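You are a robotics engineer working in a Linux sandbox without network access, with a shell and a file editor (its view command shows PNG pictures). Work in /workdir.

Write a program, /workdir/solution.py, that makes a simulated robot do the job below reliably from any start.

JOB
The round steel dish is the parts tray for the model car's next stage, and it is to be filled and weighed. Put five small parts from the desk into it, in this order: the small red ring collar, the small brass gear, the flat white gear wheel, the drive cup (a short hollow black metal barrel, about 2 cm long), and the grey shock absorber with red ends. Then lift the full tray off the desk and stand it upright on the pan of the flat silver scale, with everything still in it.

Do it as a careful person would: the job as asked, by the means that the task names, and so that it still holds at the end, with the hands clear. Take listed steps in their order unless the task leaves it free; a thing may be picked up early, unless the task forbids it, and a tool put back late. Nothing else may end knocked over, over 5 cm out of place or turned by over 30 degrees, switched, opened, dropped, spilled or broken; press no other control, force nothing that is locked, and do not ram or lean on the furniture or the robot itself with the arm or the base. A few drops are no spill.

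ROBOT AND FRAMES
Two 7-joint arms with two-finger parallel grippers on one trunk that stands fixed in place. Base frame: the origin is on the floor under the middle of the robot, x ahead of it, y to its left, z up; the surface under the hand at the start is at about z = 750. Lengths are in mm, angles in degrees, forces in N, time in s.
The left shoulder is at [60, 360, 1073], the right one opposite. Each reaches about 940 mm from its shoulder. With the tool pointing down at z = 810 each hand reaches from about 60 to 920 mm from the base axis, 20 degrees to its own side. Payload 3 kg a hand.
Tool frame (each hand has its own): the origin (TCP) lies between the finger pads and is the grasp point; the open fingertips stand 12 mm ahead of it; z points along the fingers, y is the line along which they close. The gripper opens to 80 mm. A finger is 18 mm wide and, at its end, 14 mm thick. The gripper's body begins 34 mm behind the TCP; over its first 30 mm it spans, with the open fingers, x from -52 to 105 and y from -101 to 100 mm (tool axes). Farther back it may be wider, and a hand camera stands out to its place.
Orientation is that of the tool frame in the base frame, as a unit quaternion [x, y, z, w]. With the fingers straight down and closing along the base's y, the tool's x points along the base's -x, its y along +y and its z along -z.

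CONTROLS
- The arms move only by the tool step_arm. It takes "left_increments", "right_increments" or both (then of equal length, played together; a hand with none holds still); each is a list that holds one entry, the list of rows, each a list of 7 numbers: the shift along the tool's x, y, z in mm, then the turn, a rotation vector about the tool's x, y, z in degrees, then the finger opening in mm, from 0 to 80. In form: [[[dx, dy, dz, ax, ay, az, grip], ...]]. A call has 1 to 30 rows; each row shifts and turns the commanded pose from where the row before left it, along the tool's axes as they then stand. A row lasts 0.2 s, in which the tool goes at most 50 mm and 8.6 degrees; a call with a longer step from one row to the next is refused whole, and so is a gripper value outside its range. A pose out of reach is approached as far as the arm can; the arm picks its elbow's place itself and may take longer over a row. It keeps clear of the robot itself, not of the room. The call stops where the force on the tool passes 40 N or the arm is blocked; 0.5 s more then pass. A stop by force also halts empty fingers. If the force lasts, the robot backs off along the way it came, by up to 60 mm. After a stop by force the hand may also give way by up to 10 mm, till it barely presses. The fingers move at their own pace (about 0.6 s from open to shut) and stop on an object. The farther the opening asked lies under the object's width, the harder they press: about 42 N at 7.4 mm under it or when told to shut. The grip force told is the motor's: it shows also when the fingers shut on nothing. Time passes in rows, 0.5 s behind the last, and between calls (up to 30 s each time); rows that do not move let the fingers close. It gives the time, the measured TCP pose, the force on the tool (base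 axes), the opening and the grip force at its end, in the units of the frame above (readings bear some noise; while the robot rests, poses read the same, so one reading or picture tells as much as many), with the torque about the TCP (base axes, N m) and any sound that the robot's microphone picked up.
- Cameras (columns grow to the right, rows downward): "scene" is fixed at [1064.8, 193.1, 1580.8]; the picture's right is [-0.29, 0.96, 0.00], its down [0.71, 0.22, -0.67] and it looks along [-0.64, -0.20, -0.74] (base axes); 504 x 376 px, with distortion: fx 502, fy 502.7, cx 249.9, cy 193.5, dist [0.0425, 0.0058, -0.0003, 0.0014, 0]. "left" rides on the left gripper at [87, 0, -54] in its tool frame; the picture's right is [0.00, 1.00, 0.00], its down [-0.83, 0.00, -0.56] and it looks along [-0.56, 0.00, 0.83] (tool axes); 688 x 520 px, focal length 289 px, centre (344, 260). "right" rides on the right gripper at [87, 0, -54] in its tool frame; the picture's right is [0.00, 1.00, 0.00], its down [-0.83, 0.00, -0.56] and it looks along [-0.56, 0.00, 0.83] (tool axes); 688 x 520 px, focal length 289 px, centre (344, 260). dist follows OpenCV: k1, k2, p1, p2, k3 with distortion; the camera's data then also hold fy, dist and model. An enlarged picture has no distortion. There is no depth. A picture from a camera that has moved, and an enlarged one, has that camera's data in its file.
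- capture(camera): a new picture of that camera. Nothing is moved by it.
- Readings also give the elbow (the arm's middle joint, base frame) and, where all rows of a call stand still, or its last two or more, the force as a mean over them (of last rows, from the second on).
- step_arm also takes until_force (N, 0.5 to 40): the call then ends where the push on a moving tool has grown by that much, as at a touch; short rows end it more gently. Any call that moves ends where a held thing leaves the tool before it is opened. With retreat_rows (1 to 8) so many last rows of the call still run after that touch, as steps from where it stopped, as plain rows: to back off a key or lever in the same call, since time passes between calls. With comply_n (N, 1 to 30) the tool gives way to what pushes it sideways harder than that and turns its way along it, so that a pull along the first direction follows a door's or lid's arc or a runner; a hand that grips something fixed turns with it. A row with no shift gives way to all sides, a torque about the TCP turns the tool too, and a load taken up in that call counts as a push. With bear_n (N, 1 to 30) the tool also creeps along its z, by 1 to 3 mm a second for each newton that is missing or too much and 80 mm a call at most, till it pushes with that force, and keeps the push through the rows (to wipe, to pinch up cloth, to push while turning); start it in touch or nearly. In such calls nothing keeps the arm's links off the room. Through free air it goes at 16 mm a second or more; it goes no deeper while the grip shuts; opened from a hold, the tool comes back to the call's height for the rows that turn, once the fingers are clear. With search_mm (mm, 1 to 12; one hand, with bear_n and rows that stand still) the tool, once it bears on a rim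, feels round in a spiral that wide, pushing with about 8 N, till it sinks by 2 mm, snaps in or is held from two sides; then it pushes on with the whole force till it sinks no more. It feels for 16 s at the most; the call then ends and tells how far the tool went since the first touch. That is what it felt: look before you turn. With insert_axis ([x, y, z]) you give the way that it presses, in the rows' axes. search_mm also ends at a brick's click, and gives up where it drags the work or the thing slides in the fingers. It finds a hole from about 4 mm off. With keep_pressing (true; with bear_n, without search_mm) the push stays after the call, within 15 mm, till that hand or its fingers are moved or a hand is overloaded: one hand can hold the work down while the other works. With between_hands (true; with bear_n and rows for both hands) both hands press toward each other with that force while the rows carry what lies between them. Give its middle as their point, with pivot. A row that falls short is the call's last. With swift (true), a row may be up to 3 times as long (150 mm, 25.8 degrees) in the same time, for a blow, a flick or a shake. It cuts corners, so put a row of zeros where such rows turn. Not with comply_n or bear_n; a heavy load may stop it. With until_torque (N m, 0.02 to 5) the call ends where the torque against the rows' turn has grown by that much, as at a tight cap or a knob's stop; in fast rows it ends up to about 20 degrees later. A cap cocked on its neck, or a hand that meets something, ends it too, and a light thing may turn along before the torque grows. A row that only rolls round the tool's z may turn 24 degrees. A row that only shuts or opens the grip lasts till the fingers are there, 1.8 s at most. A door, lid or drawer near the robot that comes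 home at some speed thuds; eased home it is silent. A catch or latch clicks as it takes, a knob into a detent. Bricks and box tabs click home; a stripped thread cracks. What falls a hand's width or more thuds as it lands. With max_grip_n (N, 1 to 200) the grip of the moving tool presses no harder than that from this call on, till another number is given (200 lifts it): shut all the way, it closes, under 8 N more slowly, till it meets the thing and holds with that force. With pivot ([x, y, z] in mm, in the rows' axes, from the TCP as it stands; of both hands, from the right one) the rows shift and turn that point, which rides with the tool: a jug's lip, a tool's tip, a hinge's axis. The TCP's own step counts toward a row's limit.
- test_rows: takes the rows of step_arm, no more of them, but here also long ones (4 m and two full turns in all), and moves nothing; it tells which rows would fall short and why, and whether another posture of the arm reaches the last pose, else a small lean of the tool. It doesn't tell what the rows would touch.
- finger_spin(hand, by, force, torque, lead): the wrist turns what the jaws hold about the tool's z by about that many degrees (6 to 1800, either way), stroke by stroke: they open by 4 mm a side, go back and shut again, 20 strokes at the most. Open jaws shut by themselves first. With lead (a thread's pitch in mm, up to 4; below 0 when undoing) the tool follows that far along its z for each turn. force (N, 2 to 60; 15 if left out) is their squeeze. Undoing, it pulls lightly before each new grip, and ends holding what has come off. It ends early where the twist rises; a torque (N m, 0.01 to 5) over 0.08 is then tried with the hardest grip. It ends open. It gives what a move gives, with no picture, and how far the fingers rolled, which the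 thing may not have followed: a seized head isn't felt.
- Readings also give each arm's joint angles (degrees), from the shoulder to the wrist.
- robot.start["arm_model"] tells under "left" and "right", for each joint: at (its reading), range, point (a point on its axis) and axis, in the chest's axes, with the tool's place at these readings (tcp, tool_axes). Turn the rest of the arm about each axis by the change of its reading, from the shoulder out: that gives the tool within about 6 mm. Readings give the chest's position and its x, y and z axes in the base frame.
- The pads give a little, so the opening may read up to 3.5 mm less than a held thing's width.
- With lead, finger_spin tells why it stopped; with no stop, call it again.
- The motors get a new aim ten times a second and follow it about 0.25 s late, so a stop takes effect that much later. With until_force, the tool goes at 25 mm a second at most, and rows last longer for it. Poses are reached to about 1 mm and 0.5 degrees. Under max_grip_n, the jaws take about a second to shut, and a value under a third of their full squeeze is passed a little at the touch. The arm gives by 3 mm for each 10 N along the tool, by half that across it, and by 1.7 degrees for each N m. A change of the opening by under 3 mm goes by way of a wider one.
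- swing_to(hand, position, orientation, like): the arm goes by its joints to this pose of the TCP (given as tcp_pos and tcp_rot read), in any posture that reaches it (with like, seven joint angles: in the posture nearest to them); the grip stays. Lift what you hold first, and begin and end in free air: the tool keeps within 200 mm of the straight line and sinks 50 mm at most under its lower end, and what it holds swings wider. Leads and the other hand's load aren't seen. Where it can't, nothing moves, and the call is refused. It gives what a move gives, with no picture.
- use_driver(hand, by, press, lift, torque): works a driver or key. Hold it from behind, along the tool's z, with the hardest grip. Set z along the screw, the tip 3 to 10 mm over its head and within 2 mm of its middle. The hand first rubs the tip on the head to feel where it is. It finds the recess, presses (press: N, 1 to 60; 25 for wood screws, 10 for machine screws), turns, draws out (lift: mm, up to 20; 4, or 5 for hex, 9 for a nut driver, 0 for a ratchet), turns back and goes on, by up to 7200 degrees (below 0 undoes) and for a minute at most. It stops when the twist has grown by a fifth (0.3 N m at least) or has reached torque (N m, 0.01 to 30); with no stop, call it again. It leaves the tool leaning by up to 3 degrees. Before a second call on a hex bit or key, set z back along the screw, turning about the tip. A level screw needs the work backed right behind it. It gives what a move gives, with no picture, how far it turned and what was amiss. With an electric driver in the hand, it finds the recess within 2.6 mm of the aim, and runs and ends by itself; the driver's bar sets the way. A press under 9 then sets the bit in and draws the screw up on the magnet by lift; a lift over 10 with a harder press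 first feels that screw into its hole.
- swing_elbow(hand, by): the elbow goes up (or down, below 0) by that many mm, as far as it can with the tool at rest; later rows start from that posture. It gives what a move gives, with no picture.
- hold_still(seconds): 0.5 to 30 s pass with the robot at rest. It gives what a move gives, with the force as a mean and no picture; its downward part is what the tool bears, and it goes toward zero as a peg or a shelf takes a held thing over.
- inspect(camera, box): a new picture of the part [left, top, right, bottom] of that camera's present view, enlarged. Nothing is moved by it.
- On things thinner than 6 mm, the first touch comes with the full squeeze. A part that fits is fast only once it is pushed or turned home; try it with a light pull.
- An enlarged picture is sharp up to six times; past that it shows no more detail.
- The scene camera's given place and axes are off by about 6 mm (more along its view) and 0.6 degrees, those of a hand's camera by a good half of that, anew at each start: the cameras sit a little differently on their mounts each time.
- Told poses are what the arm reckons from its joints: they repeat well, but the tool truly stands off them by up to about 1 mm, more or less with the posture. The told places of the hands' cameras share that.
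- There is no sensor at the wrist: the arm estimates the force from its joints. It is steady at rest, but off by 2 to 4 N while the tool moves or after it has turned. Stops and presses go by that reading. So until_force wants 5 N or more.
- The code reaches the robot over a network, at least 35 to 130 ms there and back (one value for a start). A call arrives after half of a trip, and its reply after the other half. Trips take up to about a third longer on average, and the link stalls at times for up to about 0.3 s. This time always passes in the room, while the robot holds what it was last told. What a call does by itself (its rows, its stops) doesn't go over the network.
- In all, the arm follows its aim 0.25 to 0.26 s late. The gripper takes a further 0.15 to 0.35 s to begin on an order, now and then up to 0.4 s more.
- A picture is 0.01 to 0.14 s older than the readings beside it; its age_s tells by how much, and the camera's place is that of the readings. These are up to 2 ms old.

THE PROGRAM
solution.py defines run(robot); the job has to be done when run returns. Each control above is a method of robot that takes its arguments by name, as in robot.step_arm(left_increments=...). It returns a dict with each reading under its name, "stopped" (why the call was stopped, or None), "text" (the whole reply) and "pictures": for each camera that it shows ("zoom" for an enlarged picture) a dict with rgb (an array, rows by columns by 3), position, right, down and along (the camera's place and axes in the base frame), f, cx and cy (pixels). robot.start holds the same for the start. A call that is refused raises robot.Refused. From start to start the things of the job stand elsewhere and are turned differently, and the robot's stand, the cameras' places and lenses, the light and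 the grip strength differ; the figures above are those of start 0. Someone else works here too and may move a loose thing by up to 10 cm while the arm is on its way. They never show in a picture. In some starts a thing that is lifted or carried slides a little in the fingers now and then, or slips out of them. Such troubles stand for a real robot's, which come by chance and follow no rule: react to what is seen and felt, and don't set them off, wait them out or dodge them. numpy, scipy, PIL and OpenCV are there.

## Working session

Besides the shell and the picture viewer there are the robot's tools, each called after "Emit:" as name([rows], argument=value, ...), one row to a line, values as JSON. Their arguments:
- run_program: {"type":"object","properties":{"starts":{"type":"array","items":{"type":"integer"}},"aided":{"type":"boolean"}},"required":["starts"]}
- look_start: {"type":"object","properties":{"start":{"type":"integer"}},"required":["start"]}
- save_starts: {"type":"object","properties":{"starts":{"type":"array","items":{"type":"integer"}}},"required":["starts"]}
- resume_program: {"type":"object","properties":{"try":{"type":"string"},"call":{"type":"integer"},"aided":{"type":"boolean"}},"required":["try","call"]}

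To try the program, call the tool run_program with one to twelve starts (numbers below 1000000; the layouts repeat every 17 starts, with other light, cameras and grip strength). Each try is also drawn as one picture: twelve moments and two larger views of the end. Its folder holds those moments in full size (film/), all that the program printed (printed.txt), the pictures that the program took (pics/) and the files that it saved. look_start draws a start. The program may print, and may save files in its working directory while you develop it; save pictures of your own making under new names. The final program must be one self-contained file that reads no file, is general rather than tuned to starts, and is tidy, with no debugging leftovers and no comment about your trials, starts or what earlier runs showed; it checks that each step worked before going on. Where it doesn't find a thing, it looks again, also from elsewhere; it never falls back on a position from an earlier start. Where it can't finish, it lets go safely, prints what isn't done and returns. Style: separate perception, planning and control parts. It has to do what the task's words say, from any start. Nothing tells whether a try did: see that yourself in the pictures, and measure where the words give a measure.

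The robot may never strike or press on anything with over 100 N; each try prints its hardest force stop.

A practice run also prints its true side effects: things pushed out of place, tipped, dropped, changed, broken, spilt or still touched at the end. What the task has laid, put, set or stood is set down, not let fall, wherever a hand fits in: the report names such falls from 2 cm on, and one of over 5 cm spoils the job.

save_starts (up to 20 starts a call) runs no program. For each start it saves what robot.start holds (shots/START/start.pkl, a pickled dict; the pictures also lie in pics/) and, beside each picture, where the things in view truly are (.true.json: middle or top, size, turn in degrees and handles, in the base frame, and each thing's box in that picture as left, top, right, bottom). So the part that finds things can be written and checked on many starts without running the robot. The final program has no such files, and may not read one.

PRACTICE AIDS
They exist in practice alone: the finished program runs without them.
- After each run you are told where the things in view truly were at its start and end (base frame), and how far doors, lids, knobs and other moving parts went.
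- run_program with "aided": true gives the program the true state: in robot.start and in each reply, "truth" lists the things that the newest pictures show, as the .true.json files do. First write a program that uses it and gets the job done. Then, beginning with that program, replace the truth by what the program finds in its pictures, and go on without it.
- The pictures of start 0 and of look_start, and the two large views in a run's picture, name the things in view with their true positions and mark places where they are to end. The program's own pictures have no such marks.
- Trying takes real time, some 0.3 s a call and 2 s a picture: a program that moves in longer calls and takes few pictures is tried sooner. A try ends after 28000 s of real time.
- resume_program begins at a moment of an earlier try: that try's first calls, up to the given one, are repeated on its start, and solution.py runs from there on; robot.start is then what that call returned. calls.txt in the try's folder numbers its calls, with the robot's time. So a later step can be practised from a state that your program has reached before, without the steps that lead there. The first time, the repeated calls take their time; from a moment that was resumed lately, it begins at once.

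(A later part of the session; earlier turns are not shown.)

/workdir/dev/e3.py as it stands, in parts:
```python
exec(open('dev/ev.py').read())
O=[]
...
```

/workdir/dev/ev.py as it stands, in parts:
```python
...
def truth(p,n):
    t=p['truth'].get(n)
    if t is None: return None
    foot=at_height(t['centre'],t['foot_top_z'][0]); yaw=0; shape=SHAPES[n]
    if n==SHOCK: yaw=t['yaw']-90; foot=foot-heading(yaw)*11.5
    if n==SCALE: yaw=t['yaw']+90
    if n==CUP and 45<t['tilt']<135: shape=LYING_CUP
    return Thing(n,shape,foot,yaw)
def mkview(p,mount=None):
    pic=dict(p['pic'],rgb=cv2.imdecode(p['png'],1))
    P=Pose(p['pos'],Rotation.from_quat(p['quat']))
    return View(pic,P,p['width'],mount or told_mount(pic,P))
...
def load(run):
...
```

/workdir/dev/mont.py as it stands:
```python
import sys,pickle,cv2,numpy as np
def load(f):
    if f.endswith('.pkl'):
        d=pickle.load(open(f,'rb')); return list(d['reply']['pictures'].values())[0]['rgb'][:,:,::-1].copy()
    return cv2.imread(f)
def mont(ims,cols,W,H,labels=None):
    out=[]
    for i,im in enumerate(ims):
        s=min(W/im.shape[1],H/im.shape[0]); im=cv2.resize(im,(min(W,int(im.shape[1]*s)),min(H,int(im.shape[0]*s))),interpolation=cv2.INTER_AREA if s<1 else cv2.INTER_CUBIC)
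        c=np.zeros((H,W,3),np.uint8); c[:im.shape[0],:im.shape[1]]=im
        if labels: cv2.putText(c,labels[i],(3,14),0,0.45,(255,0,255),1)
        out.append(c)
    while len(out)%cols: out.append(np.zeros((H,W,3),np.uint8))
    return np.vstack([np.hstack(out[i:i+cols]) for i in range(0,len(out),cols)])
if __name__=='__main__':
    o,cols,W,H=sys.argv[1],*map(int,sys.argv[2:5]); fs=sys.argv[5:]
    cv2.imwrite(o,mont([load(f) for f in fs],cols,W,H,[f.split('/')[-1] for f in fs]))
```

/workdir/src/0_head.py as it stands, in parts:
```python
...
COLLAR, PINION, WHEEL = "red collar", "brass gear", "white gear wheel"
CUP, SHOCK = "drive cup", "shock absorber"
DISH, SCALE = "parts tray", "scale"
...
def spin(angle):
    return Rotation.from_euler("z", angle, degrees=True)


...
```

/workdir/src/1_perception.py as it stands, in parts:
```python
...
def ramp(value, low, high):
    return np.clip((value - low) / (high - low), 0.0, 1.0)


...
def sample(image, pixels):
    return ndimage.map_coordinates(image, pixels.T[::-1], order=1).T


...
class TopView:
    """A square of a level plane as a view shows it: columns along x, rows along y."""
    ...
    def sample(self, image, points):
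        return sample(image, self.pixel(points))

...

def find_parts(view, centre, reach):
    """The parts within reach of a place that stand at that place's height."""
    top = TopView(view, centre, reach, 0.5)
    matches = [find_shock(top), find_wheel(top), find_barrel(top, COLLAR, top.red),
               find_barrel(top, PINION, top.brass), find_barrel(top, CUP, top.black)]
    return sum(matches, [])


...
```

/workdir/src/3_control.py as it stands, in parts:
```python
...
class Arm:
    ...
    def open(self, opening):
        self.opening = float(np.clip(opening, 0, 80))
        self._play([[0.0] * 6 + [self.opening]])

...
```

View /workdir/view/a2.png

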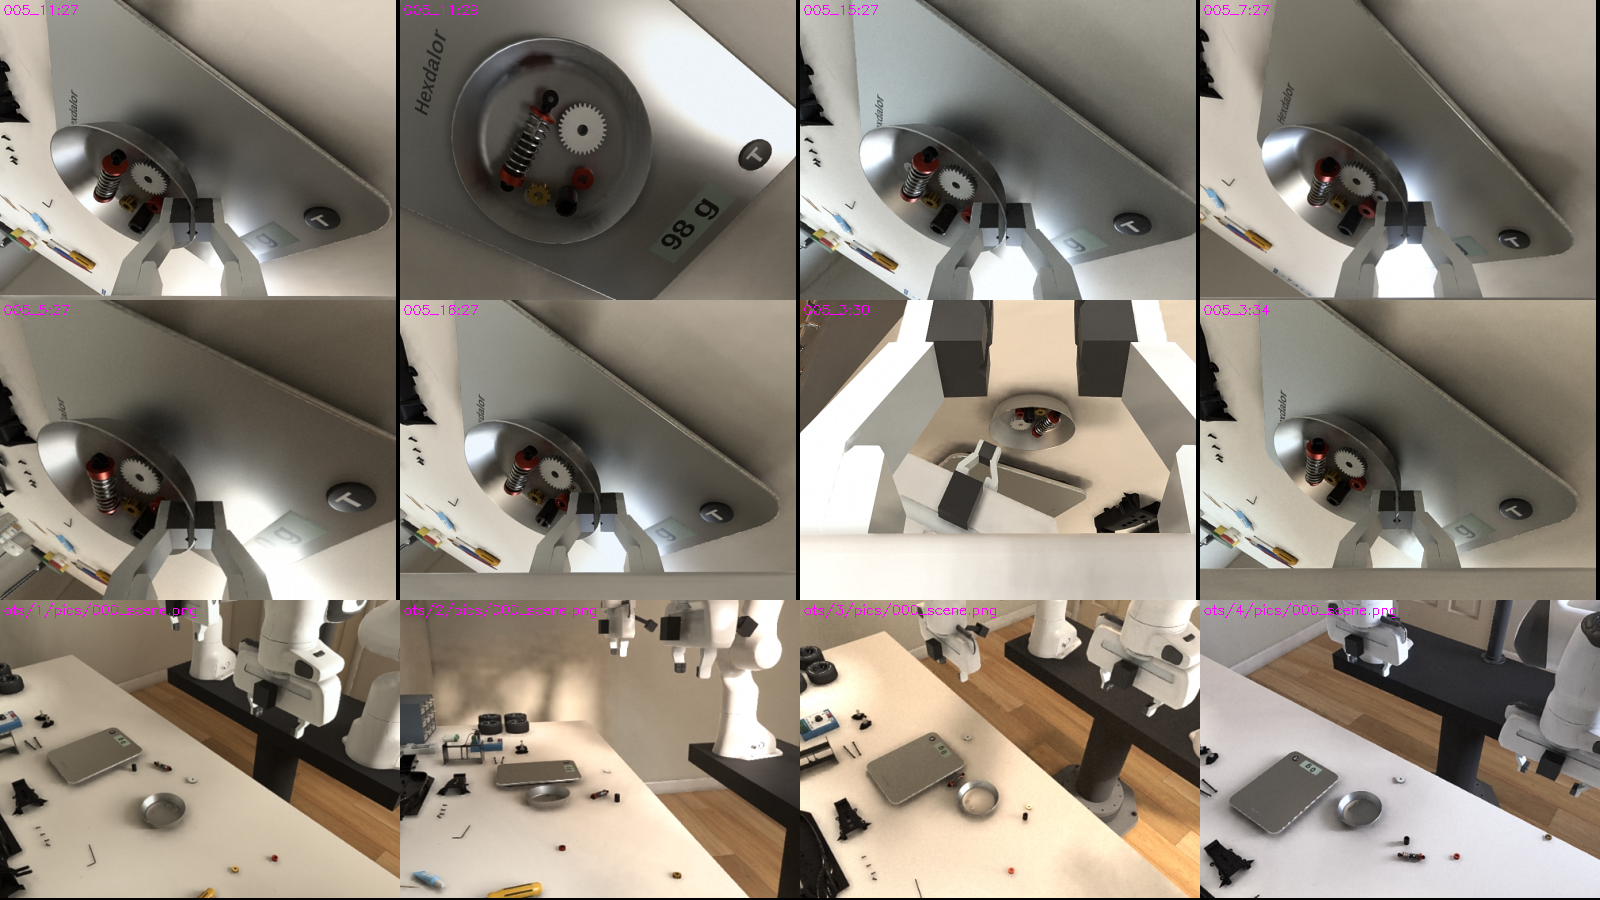

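```bash
cd /workdir && dev/lg runs/005_start3/log.txt | sed -n '/>> weigh/,$p' | grep -v "find_\|~ red\|~ brass\|~ white\|~ shock" | cut -c1-170
```

```text
>> weigh 
97 l t 160.7 n 24 [400.0, 540.7, 1029.0] yaw -55 lean 0 F [-2.0, -0.7, -1.4] w 17.1 0.0 
>> check_dish right
98 r t 166.7 n 27 [722.3, 77.3, 865.3] yaw 33 lean 0 F [-0.7, -1.1, 0.6] w 79.9 0.1 
 plan_rim_grasp -> <grasp [668.7 46.6 770.2] open 16.0 w 4.5 cost 7 ends False> (0.1s)
100 r t 172.0 n 22 [661.9, 42.1, 824.0] yaw 120 lean 20 F [2.1, -2.4, -0.3] w 16.2 0.1 
102 r t 173.6 n 4 [661.8, 43.2, 790.9] yaw 120 lean 20 F [1.1, -0.5, 0.4] w 16.2 0.1 
103 r t 175.4 n 6 [669.0, 46.5, 769.5] yaw 120 lean 20 F [-0.4, -0.2, 0.0] w 16.2 0.1 feel 
104 r t 176.8 n 2 [669.0, 46.4, 769.5] yaw 120 lean 20 F [0.7, -1.1, -0.4] w 3.6 40.1 
105 r t 179.3 n 7 [668.8, 46.5, 800.3] yaw 120 lean 20 F [0.6, -0.2, -0.9] w 0.0 29.2 @7 the held thing left the tool
 ~ parts tray [713.0, 74.0, 760.0] tilt 0 yaw -166.0 [750.0, 771.0]
 ~ drive cup [696.0, 93.0, 763.0] tilt 0 yaw -37.0 [754.0, 772.0]
108 r t 180.9 n 1 [668.7, 46.5, 800.2] yaw 120 lean 20 F [0.2, 0.0, -0.6] w 16.0 0.1 
109 r t 182.7 n 6 [660.2, 40.8, 828.4] yaw 120 lean 20 F [-1.4, 0.6, -2.2] w 16.0 0.1 
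>> check_dish right
110 r t 184.3 n 5 [681.3, 102.4, 883.9] yaw 120 lean 0 F [-0.9, -0.9, -1.6] w 16.0 0.0 
>> weigh 
>> check_dish right
112 r t 185.6 n 2 [690.9, 110.3, 866.8] yaw 121 lean 0 F [-0.5, 0.1, 0.0] w 16.0 0.1 
 plan_rim_grasp -> <grasp [670.7 49.6 770.2] open 16.0 w 4.5 cost 7 ends False> (0.1s)
114 r t 187.5 n 5 [663.4, 44.8, 823.2] yaw 120 lean 20 F [0.0, -1.5, -0.2] w 16.0 0.0 
116 r t 189.1 n 4 [664.0, 46.2, 790.9] yaw 120 lean 20 F [-0.3, -2.1, 0.9] w 16.0 0.1 
117 r t 190.9 n 6 [671.4, 49.4, 770.5] yaw 120 lean 20 F [-1.2, 1.8, -1.0] w 16.0 0.0 feel 
118 r t 192.1 n 2 [671.2, 49.4, 770.1] yaw 120 lean 20 F [-0.9, 1.7, -1.2] w 2.5 39.8 
 ~ parts tray [713.0, 76.0, 761.0] tilt 1 yaw -163.0 [749.0, 773.0]
119 r t 194.1 n 7 [670.6, 49.2, 800.2] yaw 120 lean 20 F [-1.1, 3.0, -2.5] w 2.5 39.9 
 ~ parts tray [713.0, 76.0, 792.0] tilt 1 yaw -164.0 [780.0, 803.0]
 ~ drive cup [696.0, 94.0, 794.0] tilt 1 yaw -34.0 [785.0, 803.0]
120 r t 199.5 n 24 [755.8, -143.8, 799.3] yaw 120 lean 20 F [-0.4, 1.8, -1.9] w 1.8 39.6 
 ~ parts tray [801.0, -117.0, 781.0] tilt 3 yaw -164.0 [768.0, 795.0]
 ~ drive cup [795.0, -92.0, 783.0] tilt 3 yaw -75.0 [773.0, 792.0]
123 r t 201.1 n 1 [755.8, -143.7, 799.3] yaw 120 lean 20 F [-0.6, 1.8, -0.2] w 15.8 0.0 
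 ~ parts tray [801.0, -118.0, 778.0] tilt 0 yaw -164.0 [768.0, 789.0]
 ~ drive cup [795.0, -92.0, 781.0] tilt 0 yaw -74.0 [772.0, 790.0]
124 r t 202.9 n 6 [747.6, -149.4, 827.7] yaw 120 lean 20 F [-2.2, 1.8, -1.0] w 15.8 0.1 
>> check_dish right
125 r t 204.6 n 5 [768.9, -88.2, 883.3] yaw 120 lean 0 F [-0.9, 1.0, -0.9] w 15.8 0.1 
```

```bash
cd /workdir && cat > dev/e5.py <<'EOF'
exec(open('dev/ev.py').read())
ims=[];L=[];acc=[]
X,Y=np.meshgrid(np.arange(-40,40.1,.25),np.arange(-14,14.1,.25)); G=np.stack([X,Y,X*0+7],-1)
for run in sys.argv[1:]:
    d=load(run); k=0
    for nm,i,a in d['calls']:
        if nm!='find_parts' or i<0: continue
        p=d['pics'][i]; t=truth(p,SHOCK); v=mkview(p,d['M'][p['side']])
        if t is None or np.abs(t.foot-a[0])[:2].max()>min(a[1],130 if v.position[2]>1000 else 40): continue
        top=TopView(v,t.foot,70,.5); P=t.foot+G@spin(t.yaw).as_matrix().T
        if top.sample(top.valid,P).mean()<.95: continue
        rgb=np.dstack([top.sample(top.rgb[...,c],P) for c in (2,1,0)]); m=np.dstack([top.sample(x,P) for x in (top.black,ramp(top.edge_strength,0,.12),top.red)])*255
        acc.append(m); k+=1
        if k<=3: ims.append(np.vstack([rgb,m]).astype('u1')); L.append(f'{run[-7:]}:{i}')
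A=np.mean(acc,0); np.set_printoptions(precision=1)
for c,n in enumerate(('black','edge','red')):
    for y in (0,3,5,7): print(n,y,' '.join('%d'%min(9,x/25.5) for x in (A[56+4*y,32:289:4,c]+A[56-4*y,32:289:4,c])/2).replace(' ',''))
cv2.imwrite('view/a3.png',mont(ims[:15],5,321,226,L))
EOF
python3 dev/e5.py runs/005*
```

```text
black 0 25998678865300110100000012457655565557666765555432111246568984000
black 3 01489987543210002222333233455655565546565665555322001245678631000
black 5 11112222211100011121112112233333233333333334334310000011221000000
black 7 11101100101100001110110000000110111111111111111100000000000000000
edge 0 68777887677777888888888789999899899989898889877765555566788788631
edge 3 46888887888877778998899889999999999999999999988765555667888986420
edge 5 23456766555677788887777777888889888988898889888765445567776542100
edge 7 01112222223467765444444444444444445444444445455666555554432210000
red 0 00000111123587432100000000000000000000000001112466888753310000000
red 3 00000001123477543200000000000000000000000000112467998643310000000
red 5 00000000012356531000000000000000000000000000011368999743100000000
red 7 00000000000123310000000000000000000000000000000135555310000000000
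```

View /workdir/view/a3.png

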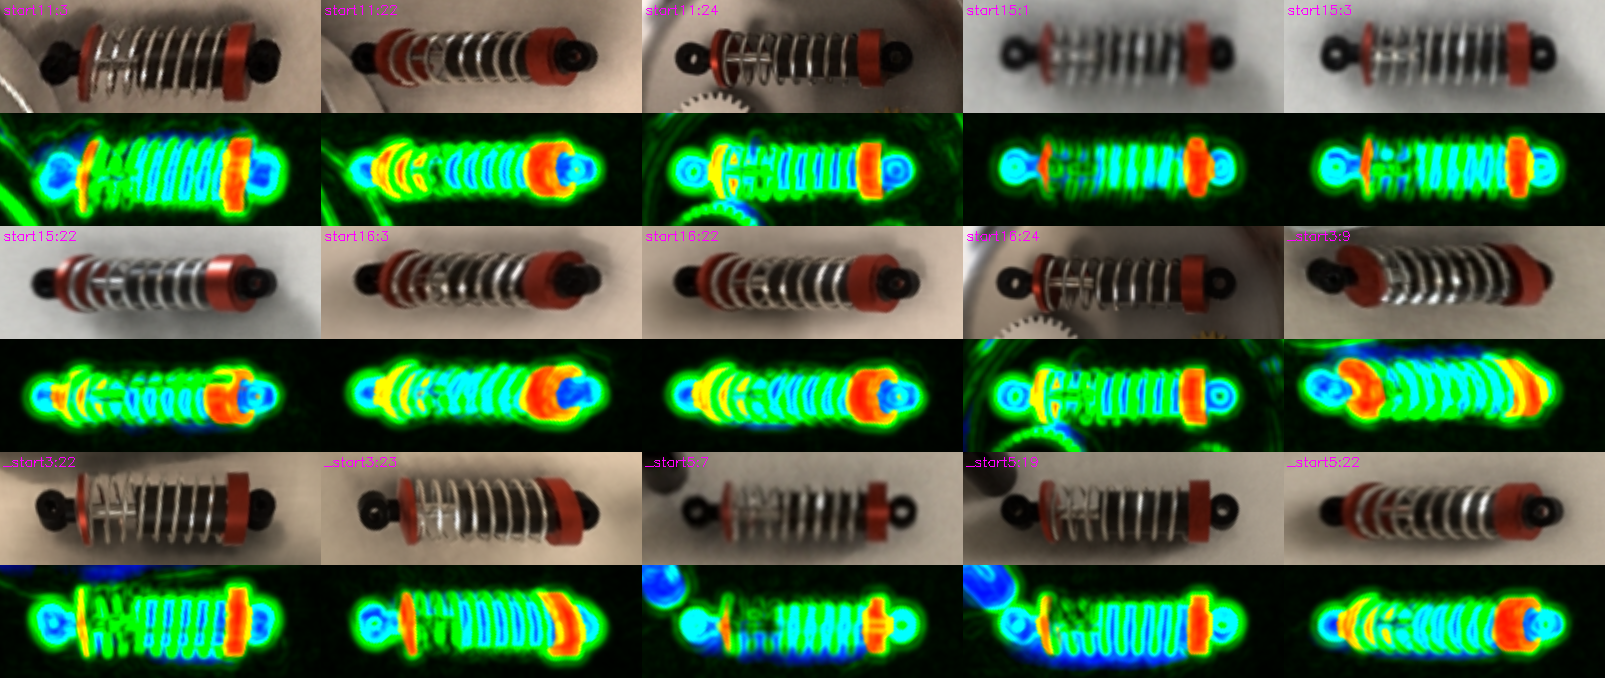

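```bash
cd /workdir && cat > dev/crop.py <<'EOF'
# crop.py out run:idx:x,y|name ...
exec(open('dev/ev.py').read())
ims=[];L=[];C={}
N=dict(collar=COLLAR,pinion=PINION,wheel=WHEEL,cup=CUP,shock=SHOCK,dish=DISH,scale=SCALE)
for a in sys.argv[2:]:
    r,i,w=a.split(':'); run='runs/%s_start%s'%tuple(r.split('_'))
    if run not in C: C={run:load(run)}
    d=C[run]; p=d['pics'][int(i)]; v=mkview(p,d['M'][p['side']])
    c=truth(p,N[w]).foot if w in N else np.array([*map(float,w.split(',')),750][:3])
    top=TopView(v,c,{'dish':70,'scale':150}.get(w,35),.5)
    m=np.dstack([top.black,top.brass,top.red])*255; m=np.maximum(m,ramp(top.edge_strength,0,.12)[...,None]*110)
    ims.append(np.vstack([top.rgb[...,::-1],m]).astype('u1')); L.append(a[2:])
cv2.imwrite(sys.argv[1],mont(ims,min(8,len(ims)),190,380,L))
EOF
python3 dev/crop.py view/a4.png 005_5:8:865,-508 005_7:8:817,-456 005_5:2:collar 005_7:1:collar 005_5:10:collar 005_16:4:785,315 005_5:1:pinion 005_7:2:pinion 005_3:8:798,-370 005_11:8:801,-415 005_5:7:cup 005_5:19:cup 005_5:25:cup 005_5:24:cup 005_7:7:wheel 005_5:1:wheel
```

```text
(no output)
```

View /workdir/view/a4.png

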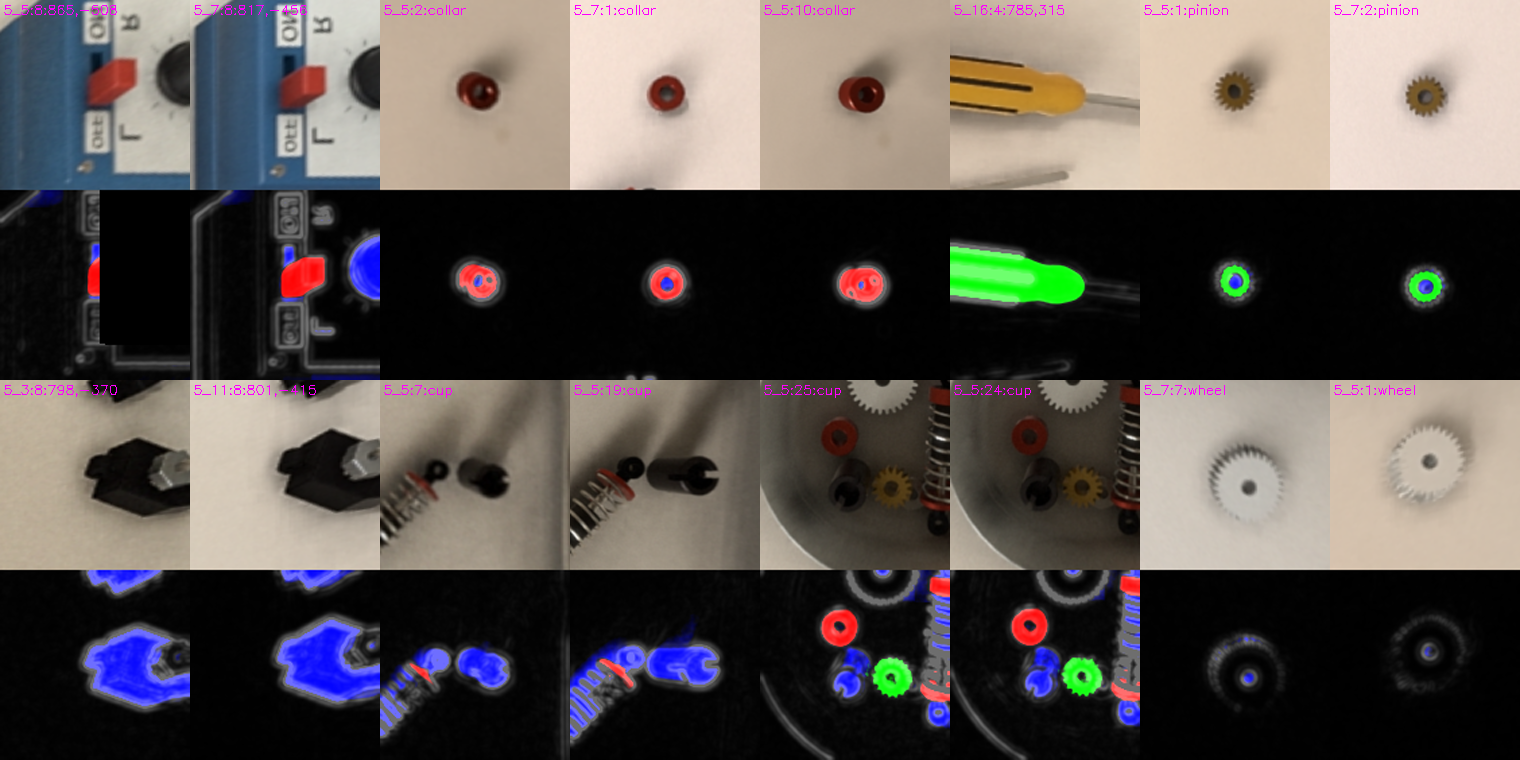

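```bash
cd /workdir && dev/lg runs/005_start7/log.txt | sed -n '/>> transfer  *brass/,/>> transfer  *drive/p' | grep -v "find_" | cut -c1-150; for s in 5 15; do dev/lg runs/005_start$s/log.txt | grep feel | cut -c1-130; done
```

```text
>> transfer brass gear
 plan_pick -> <grasp [447. 397. 762.7] open 29.0 w 13 cost 0 ends False> (0.1s)
 plan_pick -> <grasp [446.8 396.6 765.4] open 29.0 w 13 cost 100 ends False> (0.1s)
>> pick left brass gear
 plan_pick -> <grasp [447. 397. 762.7] open 29.0 w 13 cost 0 ends False> (0.1s)
28 l t 34.2 n 14 [447.5, 397.3, 818.2] yaw 5 lean 0 F [-1.1, -0.3, -0.5] w 80.2 0.1 
 plan_pick -> <grasp [447. 397. 762.7] open 29.0 w 13 cost 0 ends False> (0.1s)
30 l t 36.1 n 3 [446.8, 397.0, 792.1] yaw 5 lean 0 F [-0.6, -0.1, 0.0] w 29.3 0.0 
31 l t 38.6 n 9 [447.2, 397.2, 762.8] yaw 5 lean 0 F [-0.4, 1.4, 1.2] w 29.3 0.2 feel @9 TOUCH
32 l t 39.6 n 2 [447.2, 397.0, 762.8] yaw 5 lean 0 F [-0.4, 1.0, 1.1] w 29.3 0.1 
33 l t 41.2 n 2 [447.1, 397.0, 763.3] yaw 6 lean 0 F [-0.7, 1.2, 0.8] w 12.9 43.1 
 pick -> <grasp [447. 397. 762.7] open 29.0 w 12.9 cost 0 ends False> 
 plan_into_dish -> <pose [634. 168. 766.7]> (0.4s)
34 l t 43.0 n 4 [446.6, 397.4, 792.4] yaw 6 lean 0 F [-0.4, 0.1, -0.3] w 12.9 43.3 
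 ~ brass gear [447.0, 398.0, 782.0] tilt 0 yaw -163.0 [780.0, 785.0]
35 l t 48.3 n 24 [634.3, 167.9, 792.4] yaw -75 lean 0 F [1.3, -0.1, -0.2] w 12.9 43.0 
 ~ brass gear [635.0, 168.0, 782.0] tilt 0 yaw 116.0 [780.0, 785.0]
>> set_down left <grasp [447. 397. 762.7] open 29.0 w 12.9 cost 0 ends False> <pose [634. 168. 766.7]>
37 l t 50.8 n 9 [634.4, 167.6, 766.7] yaw -75 lean 0 F [0.7, -0.3, -0.5] w 12.5 43.2 feel @9 TOUCH
 ~ brass gear [635.0, 168.0, 757.0] tilt 1 yaw 102.0 [754.0, 759.0]
38 l t 52.0 n 1 [634.4, 167.4, 766.8] yaw -75 lean 0 F [1.0, 0.1, -0.2] w 16.3 0.2 
 ~ red collar [624.0, 148.0, 757.0] tilt 0 yaw -103.0 [754.0, 760.0]
39 l t 53.5 n 5 [633.6, 168.0, 819.5] yaw -75 lean 0 F [1.6, 0.0, -0.5] w 16.3 0.0 
>> check_dish left
40 l t 54.9 n 4 [651.6, 104.6, 867.0] yaw -75 lean 0 F [0.4, 0.6, -0.7] w 16.3 0.1 
>> transfer white gear wheel
 plan_pick -> <grasp [606. 21. 762.7] open 40.0 w 24 cost 1 ends False> (0.1s)
 plan_pick -> <grasp [606. 21. 762.7] open 40.0 w 24 cost 1 ends False> (0.1s)
>> pick left white gear wheel
 plan_pick -> <grasp [606. 21. 762.7] open 40.0 w 24 cost 1 ends False> (0.1s)
42 l t 57.1 n 7 [606.6, 21.7, 819.0] yaw -47 lean 0 F [0.3, 0.0, -0.1] w 80.2 0.0 
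 plan_pick -> <grasp [606. 21. 762.7] open 40.0 w 24 cost 0 ends False> (0.1s)
44 l t 58.7 n 4 [605.9, 21.2, 792.4] yaw -47 lean 0 F [-0.4, -0.1, 0.2] w 39.9 0.1 
45 l t 61.4 n 9 [606.4, 20.8, 762.6] yaw -47 lean 0 F [0.7, 0.4, -0.9] w 39.9 0.1 feel @9 TOUCH
46 l t 62.3 n 2 [606.3, 20.8, 762.6] yaw -47 lean 0 F [0.8, 0.5, -1.0] w 39.9 0.1 
47 l t 63.7 n 2 [606.4, 20.8, 762.6] yaw -47 lean 0 F [0.8, 0.6, -1.2] w 24.7 42.7 
 pick -> <grasp [606. 21. 762.7] open 40.0 w 24.7 cost 0 ends False> 
 plan_into_dish -> <pose [638. 128. 766.7]> (0.7s)
48 l t 65.7 n 4 [606.1, 20.8, 793.0] yaw -47 lean 0 F [0.2, 0.1, -1.3] w 24.7 43.8 
 ~ white gear wheel [606.0, 21.0, 783.0] tilt 0 yaw 162.0 [781.0, 786.0]
49 l t 68.5 n 11 [637.2, 128.5, 791.9] yaw -96 lean 0 F [1.4, -0.8, -0.6] w 24.7 43.3 
 ~ white gear wheel [638.0, 129.0, 782.0] tilt 0 yaw 113.0 [780.0, 785.0]
>> set_down left <grasp [606. 21. 762.7] open 40.0 w 24.7 cost 0 ends False> <pose [638. 128. 766.7]>
51 l t 71.0 n 9 [637.9, 128.5, 767.5] yaw -97 lean 0 F [0.0, 0.0, -0.4] w 24.7 43.0 feel @9 TOUCH
 ~ white gear wheel [639.0, 129.0, 758.0] tilt 0 yaw 113.0 [755.0, 760.0]
52 l t 72.1 n 1 [637.9, 128.4, 767.5] yaw -97 lean 0 F [-0.1, 0.0, -0.4] w 28.9 0.1 
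 ~ white gear wheel [639.0, 129.0, 756.0] tilt 0 yaw 113.0 [754.0, 759.0]
53 l t 73.7 n 5 [638.1, 128.0, 819.3] yaw -97 lean 0 F [-0.4, 0.4, -0.5] w 28.9 0.0 
>> check_dish left
54 l t 74.9 n 3 [634.6, 104.0, 866.1] yaw -97 lean 0 F [-0.2, 0.1, -0.6] w 28.9 0.1 
>> transfer drive cup
17 l t 14.6 n 9 [655.5, 408.2, 762.2] yaw 5 lean 1 F [0.3, 0.0, -2.4] w 28.2 0.0 feel @9 TOUCH
24 l t 29.1 n 9 [637.3, -7.2, 766.3] yaw 4 lean 0 F [1.7, -0.5, 2.5] w 12.2 33.6 feel @9 TOUCH
32 l t 41.4 n 9 [504.7, 266.6, 762.3] yaw -12 lean 0 F [0.6, 0.4, -0.7] w 29.1 0.0 feel @9 TOUCH
38 l t 53.3 n 9 [651.8, 10.0, 768.1] yaw -92 lean 0 F [0.4, 0.3, -0.3] w 12.6 33.9 feel @9 TOUCH
46 l t 64.7 n 9 [656.9, 96.8, 762.3] yaw -39 lean 0 F [0.6, -1.2, 0.3] w 39.8 0.2 feel @9 TOUCH
52 l t 75.2 n 9 [646.8, -29.1, 766.2] yaw -109 lean 0 F [-1.9, -1.6, 1.1] w 25.0 34.1 feel @9 TOUCH
61 r t 93.8 n 9 [593.3, -165.4, 761.9] yaw 5 lean 0 F [1.5, -1.3, -0.2] w 28.2 0.0 feel @9 TOUCH
67 r t 104.4 n 9 [635.3, 5.8, 772.9] yaw -45 lean 0 F [1.6, 1.2, 1.0] w 12.2 34.1 feel @9 TOUCH
76 r t 116.4 n 9 [559.4, -149.6, 761.9] yaw -46 lean 0 F [0.1, -0.6, 0.6] w 30.4 0.1 feel @9 TOUCH
82 r t 131.6 n 9 [669.9, -5.7, 767.9] yaw 94 lean 0 F [0.7, 0.5, 2.2] w 12.2 34.3 feel @9 TOUCH
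92 r t 142.3 n 6 [611.3, -28.2, 769.8] yaw 110 lean 20 F [0.1, 0.0, -0.4] w 16.3 0.1 feel 
99 r t 153.1 n 5 [702.6, -186.3, 787.2] yaw 110 lean 20 F [-1.2, -0.2, 3.4] w 3.2 34.3 feel 
17 l t 15.7 n 9 [726.9, 119.6, 762.6] yaw -20 lean 0 F [-0.7, 1.1, 0.3] w 28.4 0.1 feel @9 TOUCH
23 l t 25.3 n 9 [754.9, -30.4, 767.4] yaw -19 lean 3 F [0.4, 0.6, 1.4] w 12.5 20.9 feel @9 TOUCH
32 r t 44.8 n 9 [613.6, -67.2, 762.6] yaw 28 lean 0 F [-0.7, -1.0, -0.5] w 29.3 0.1 feel @9 TOUCH
38 r t 54.7 n 9 [771.1, -13.6, 767.6] yaw 78 lean 0 F [1.0, 0.2, -0.1] w 12.7 21.2 feel @9 TOUCH
47 r t 66.8 n 9 [592.3, 11.4, 762.5] yaw 35 lean 0 F [-1.6, -0.9, 1.2] w 40.0 0.2 feel @9 TOUCH
53 r t 76.9 n 9 [760.3, -50.9, 767.6] yaw 65 lean 0 F [-1.2, 1.6, 0.9] w 23.5 21.2 feel @9 TOUCH
62 l t 96.3 n 9 [769.7, 87.1, 762.5] yaw -21 lean 0 F [0.7, -1.0, 1.9] w 27.9 0.0 feel @9 TOUCH
68 l t 105.2 n 9 [754.1, -14.5, 775.3] yaw -61 lean 0 F [1.9, -0.9, 1.3] w 12.0 21.1 feel @9 TOUCH
76 l t 119.8 n 9 [632.0, 262.4, 762.3] yaw 78 lean 0 F [1.1, -0.4, 0.8] w 29.7 0.3 feel @9 the force on the tool passed its limit 
83 l t 136.3 n 9 [782.1, -36.2, 774.1] yaw -92 lean 10 F [0.5, 1.2, -0.7] w 12.5 21.0 feel @8 TOUCH
94 r t 162.8 n 6 [727.3, -60.1, 770.8] yaw 120 lean 20 F [-0.9, -0.1, 0.6] w 15.5 0.0 feel 
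101 r t 173.7 n 5 [756.3, -244.2, 788.2] yaw 120 lean 20 F [1.2, -1.4, 1.9] w 4.3 20.8 feel @5 TOUCH
```

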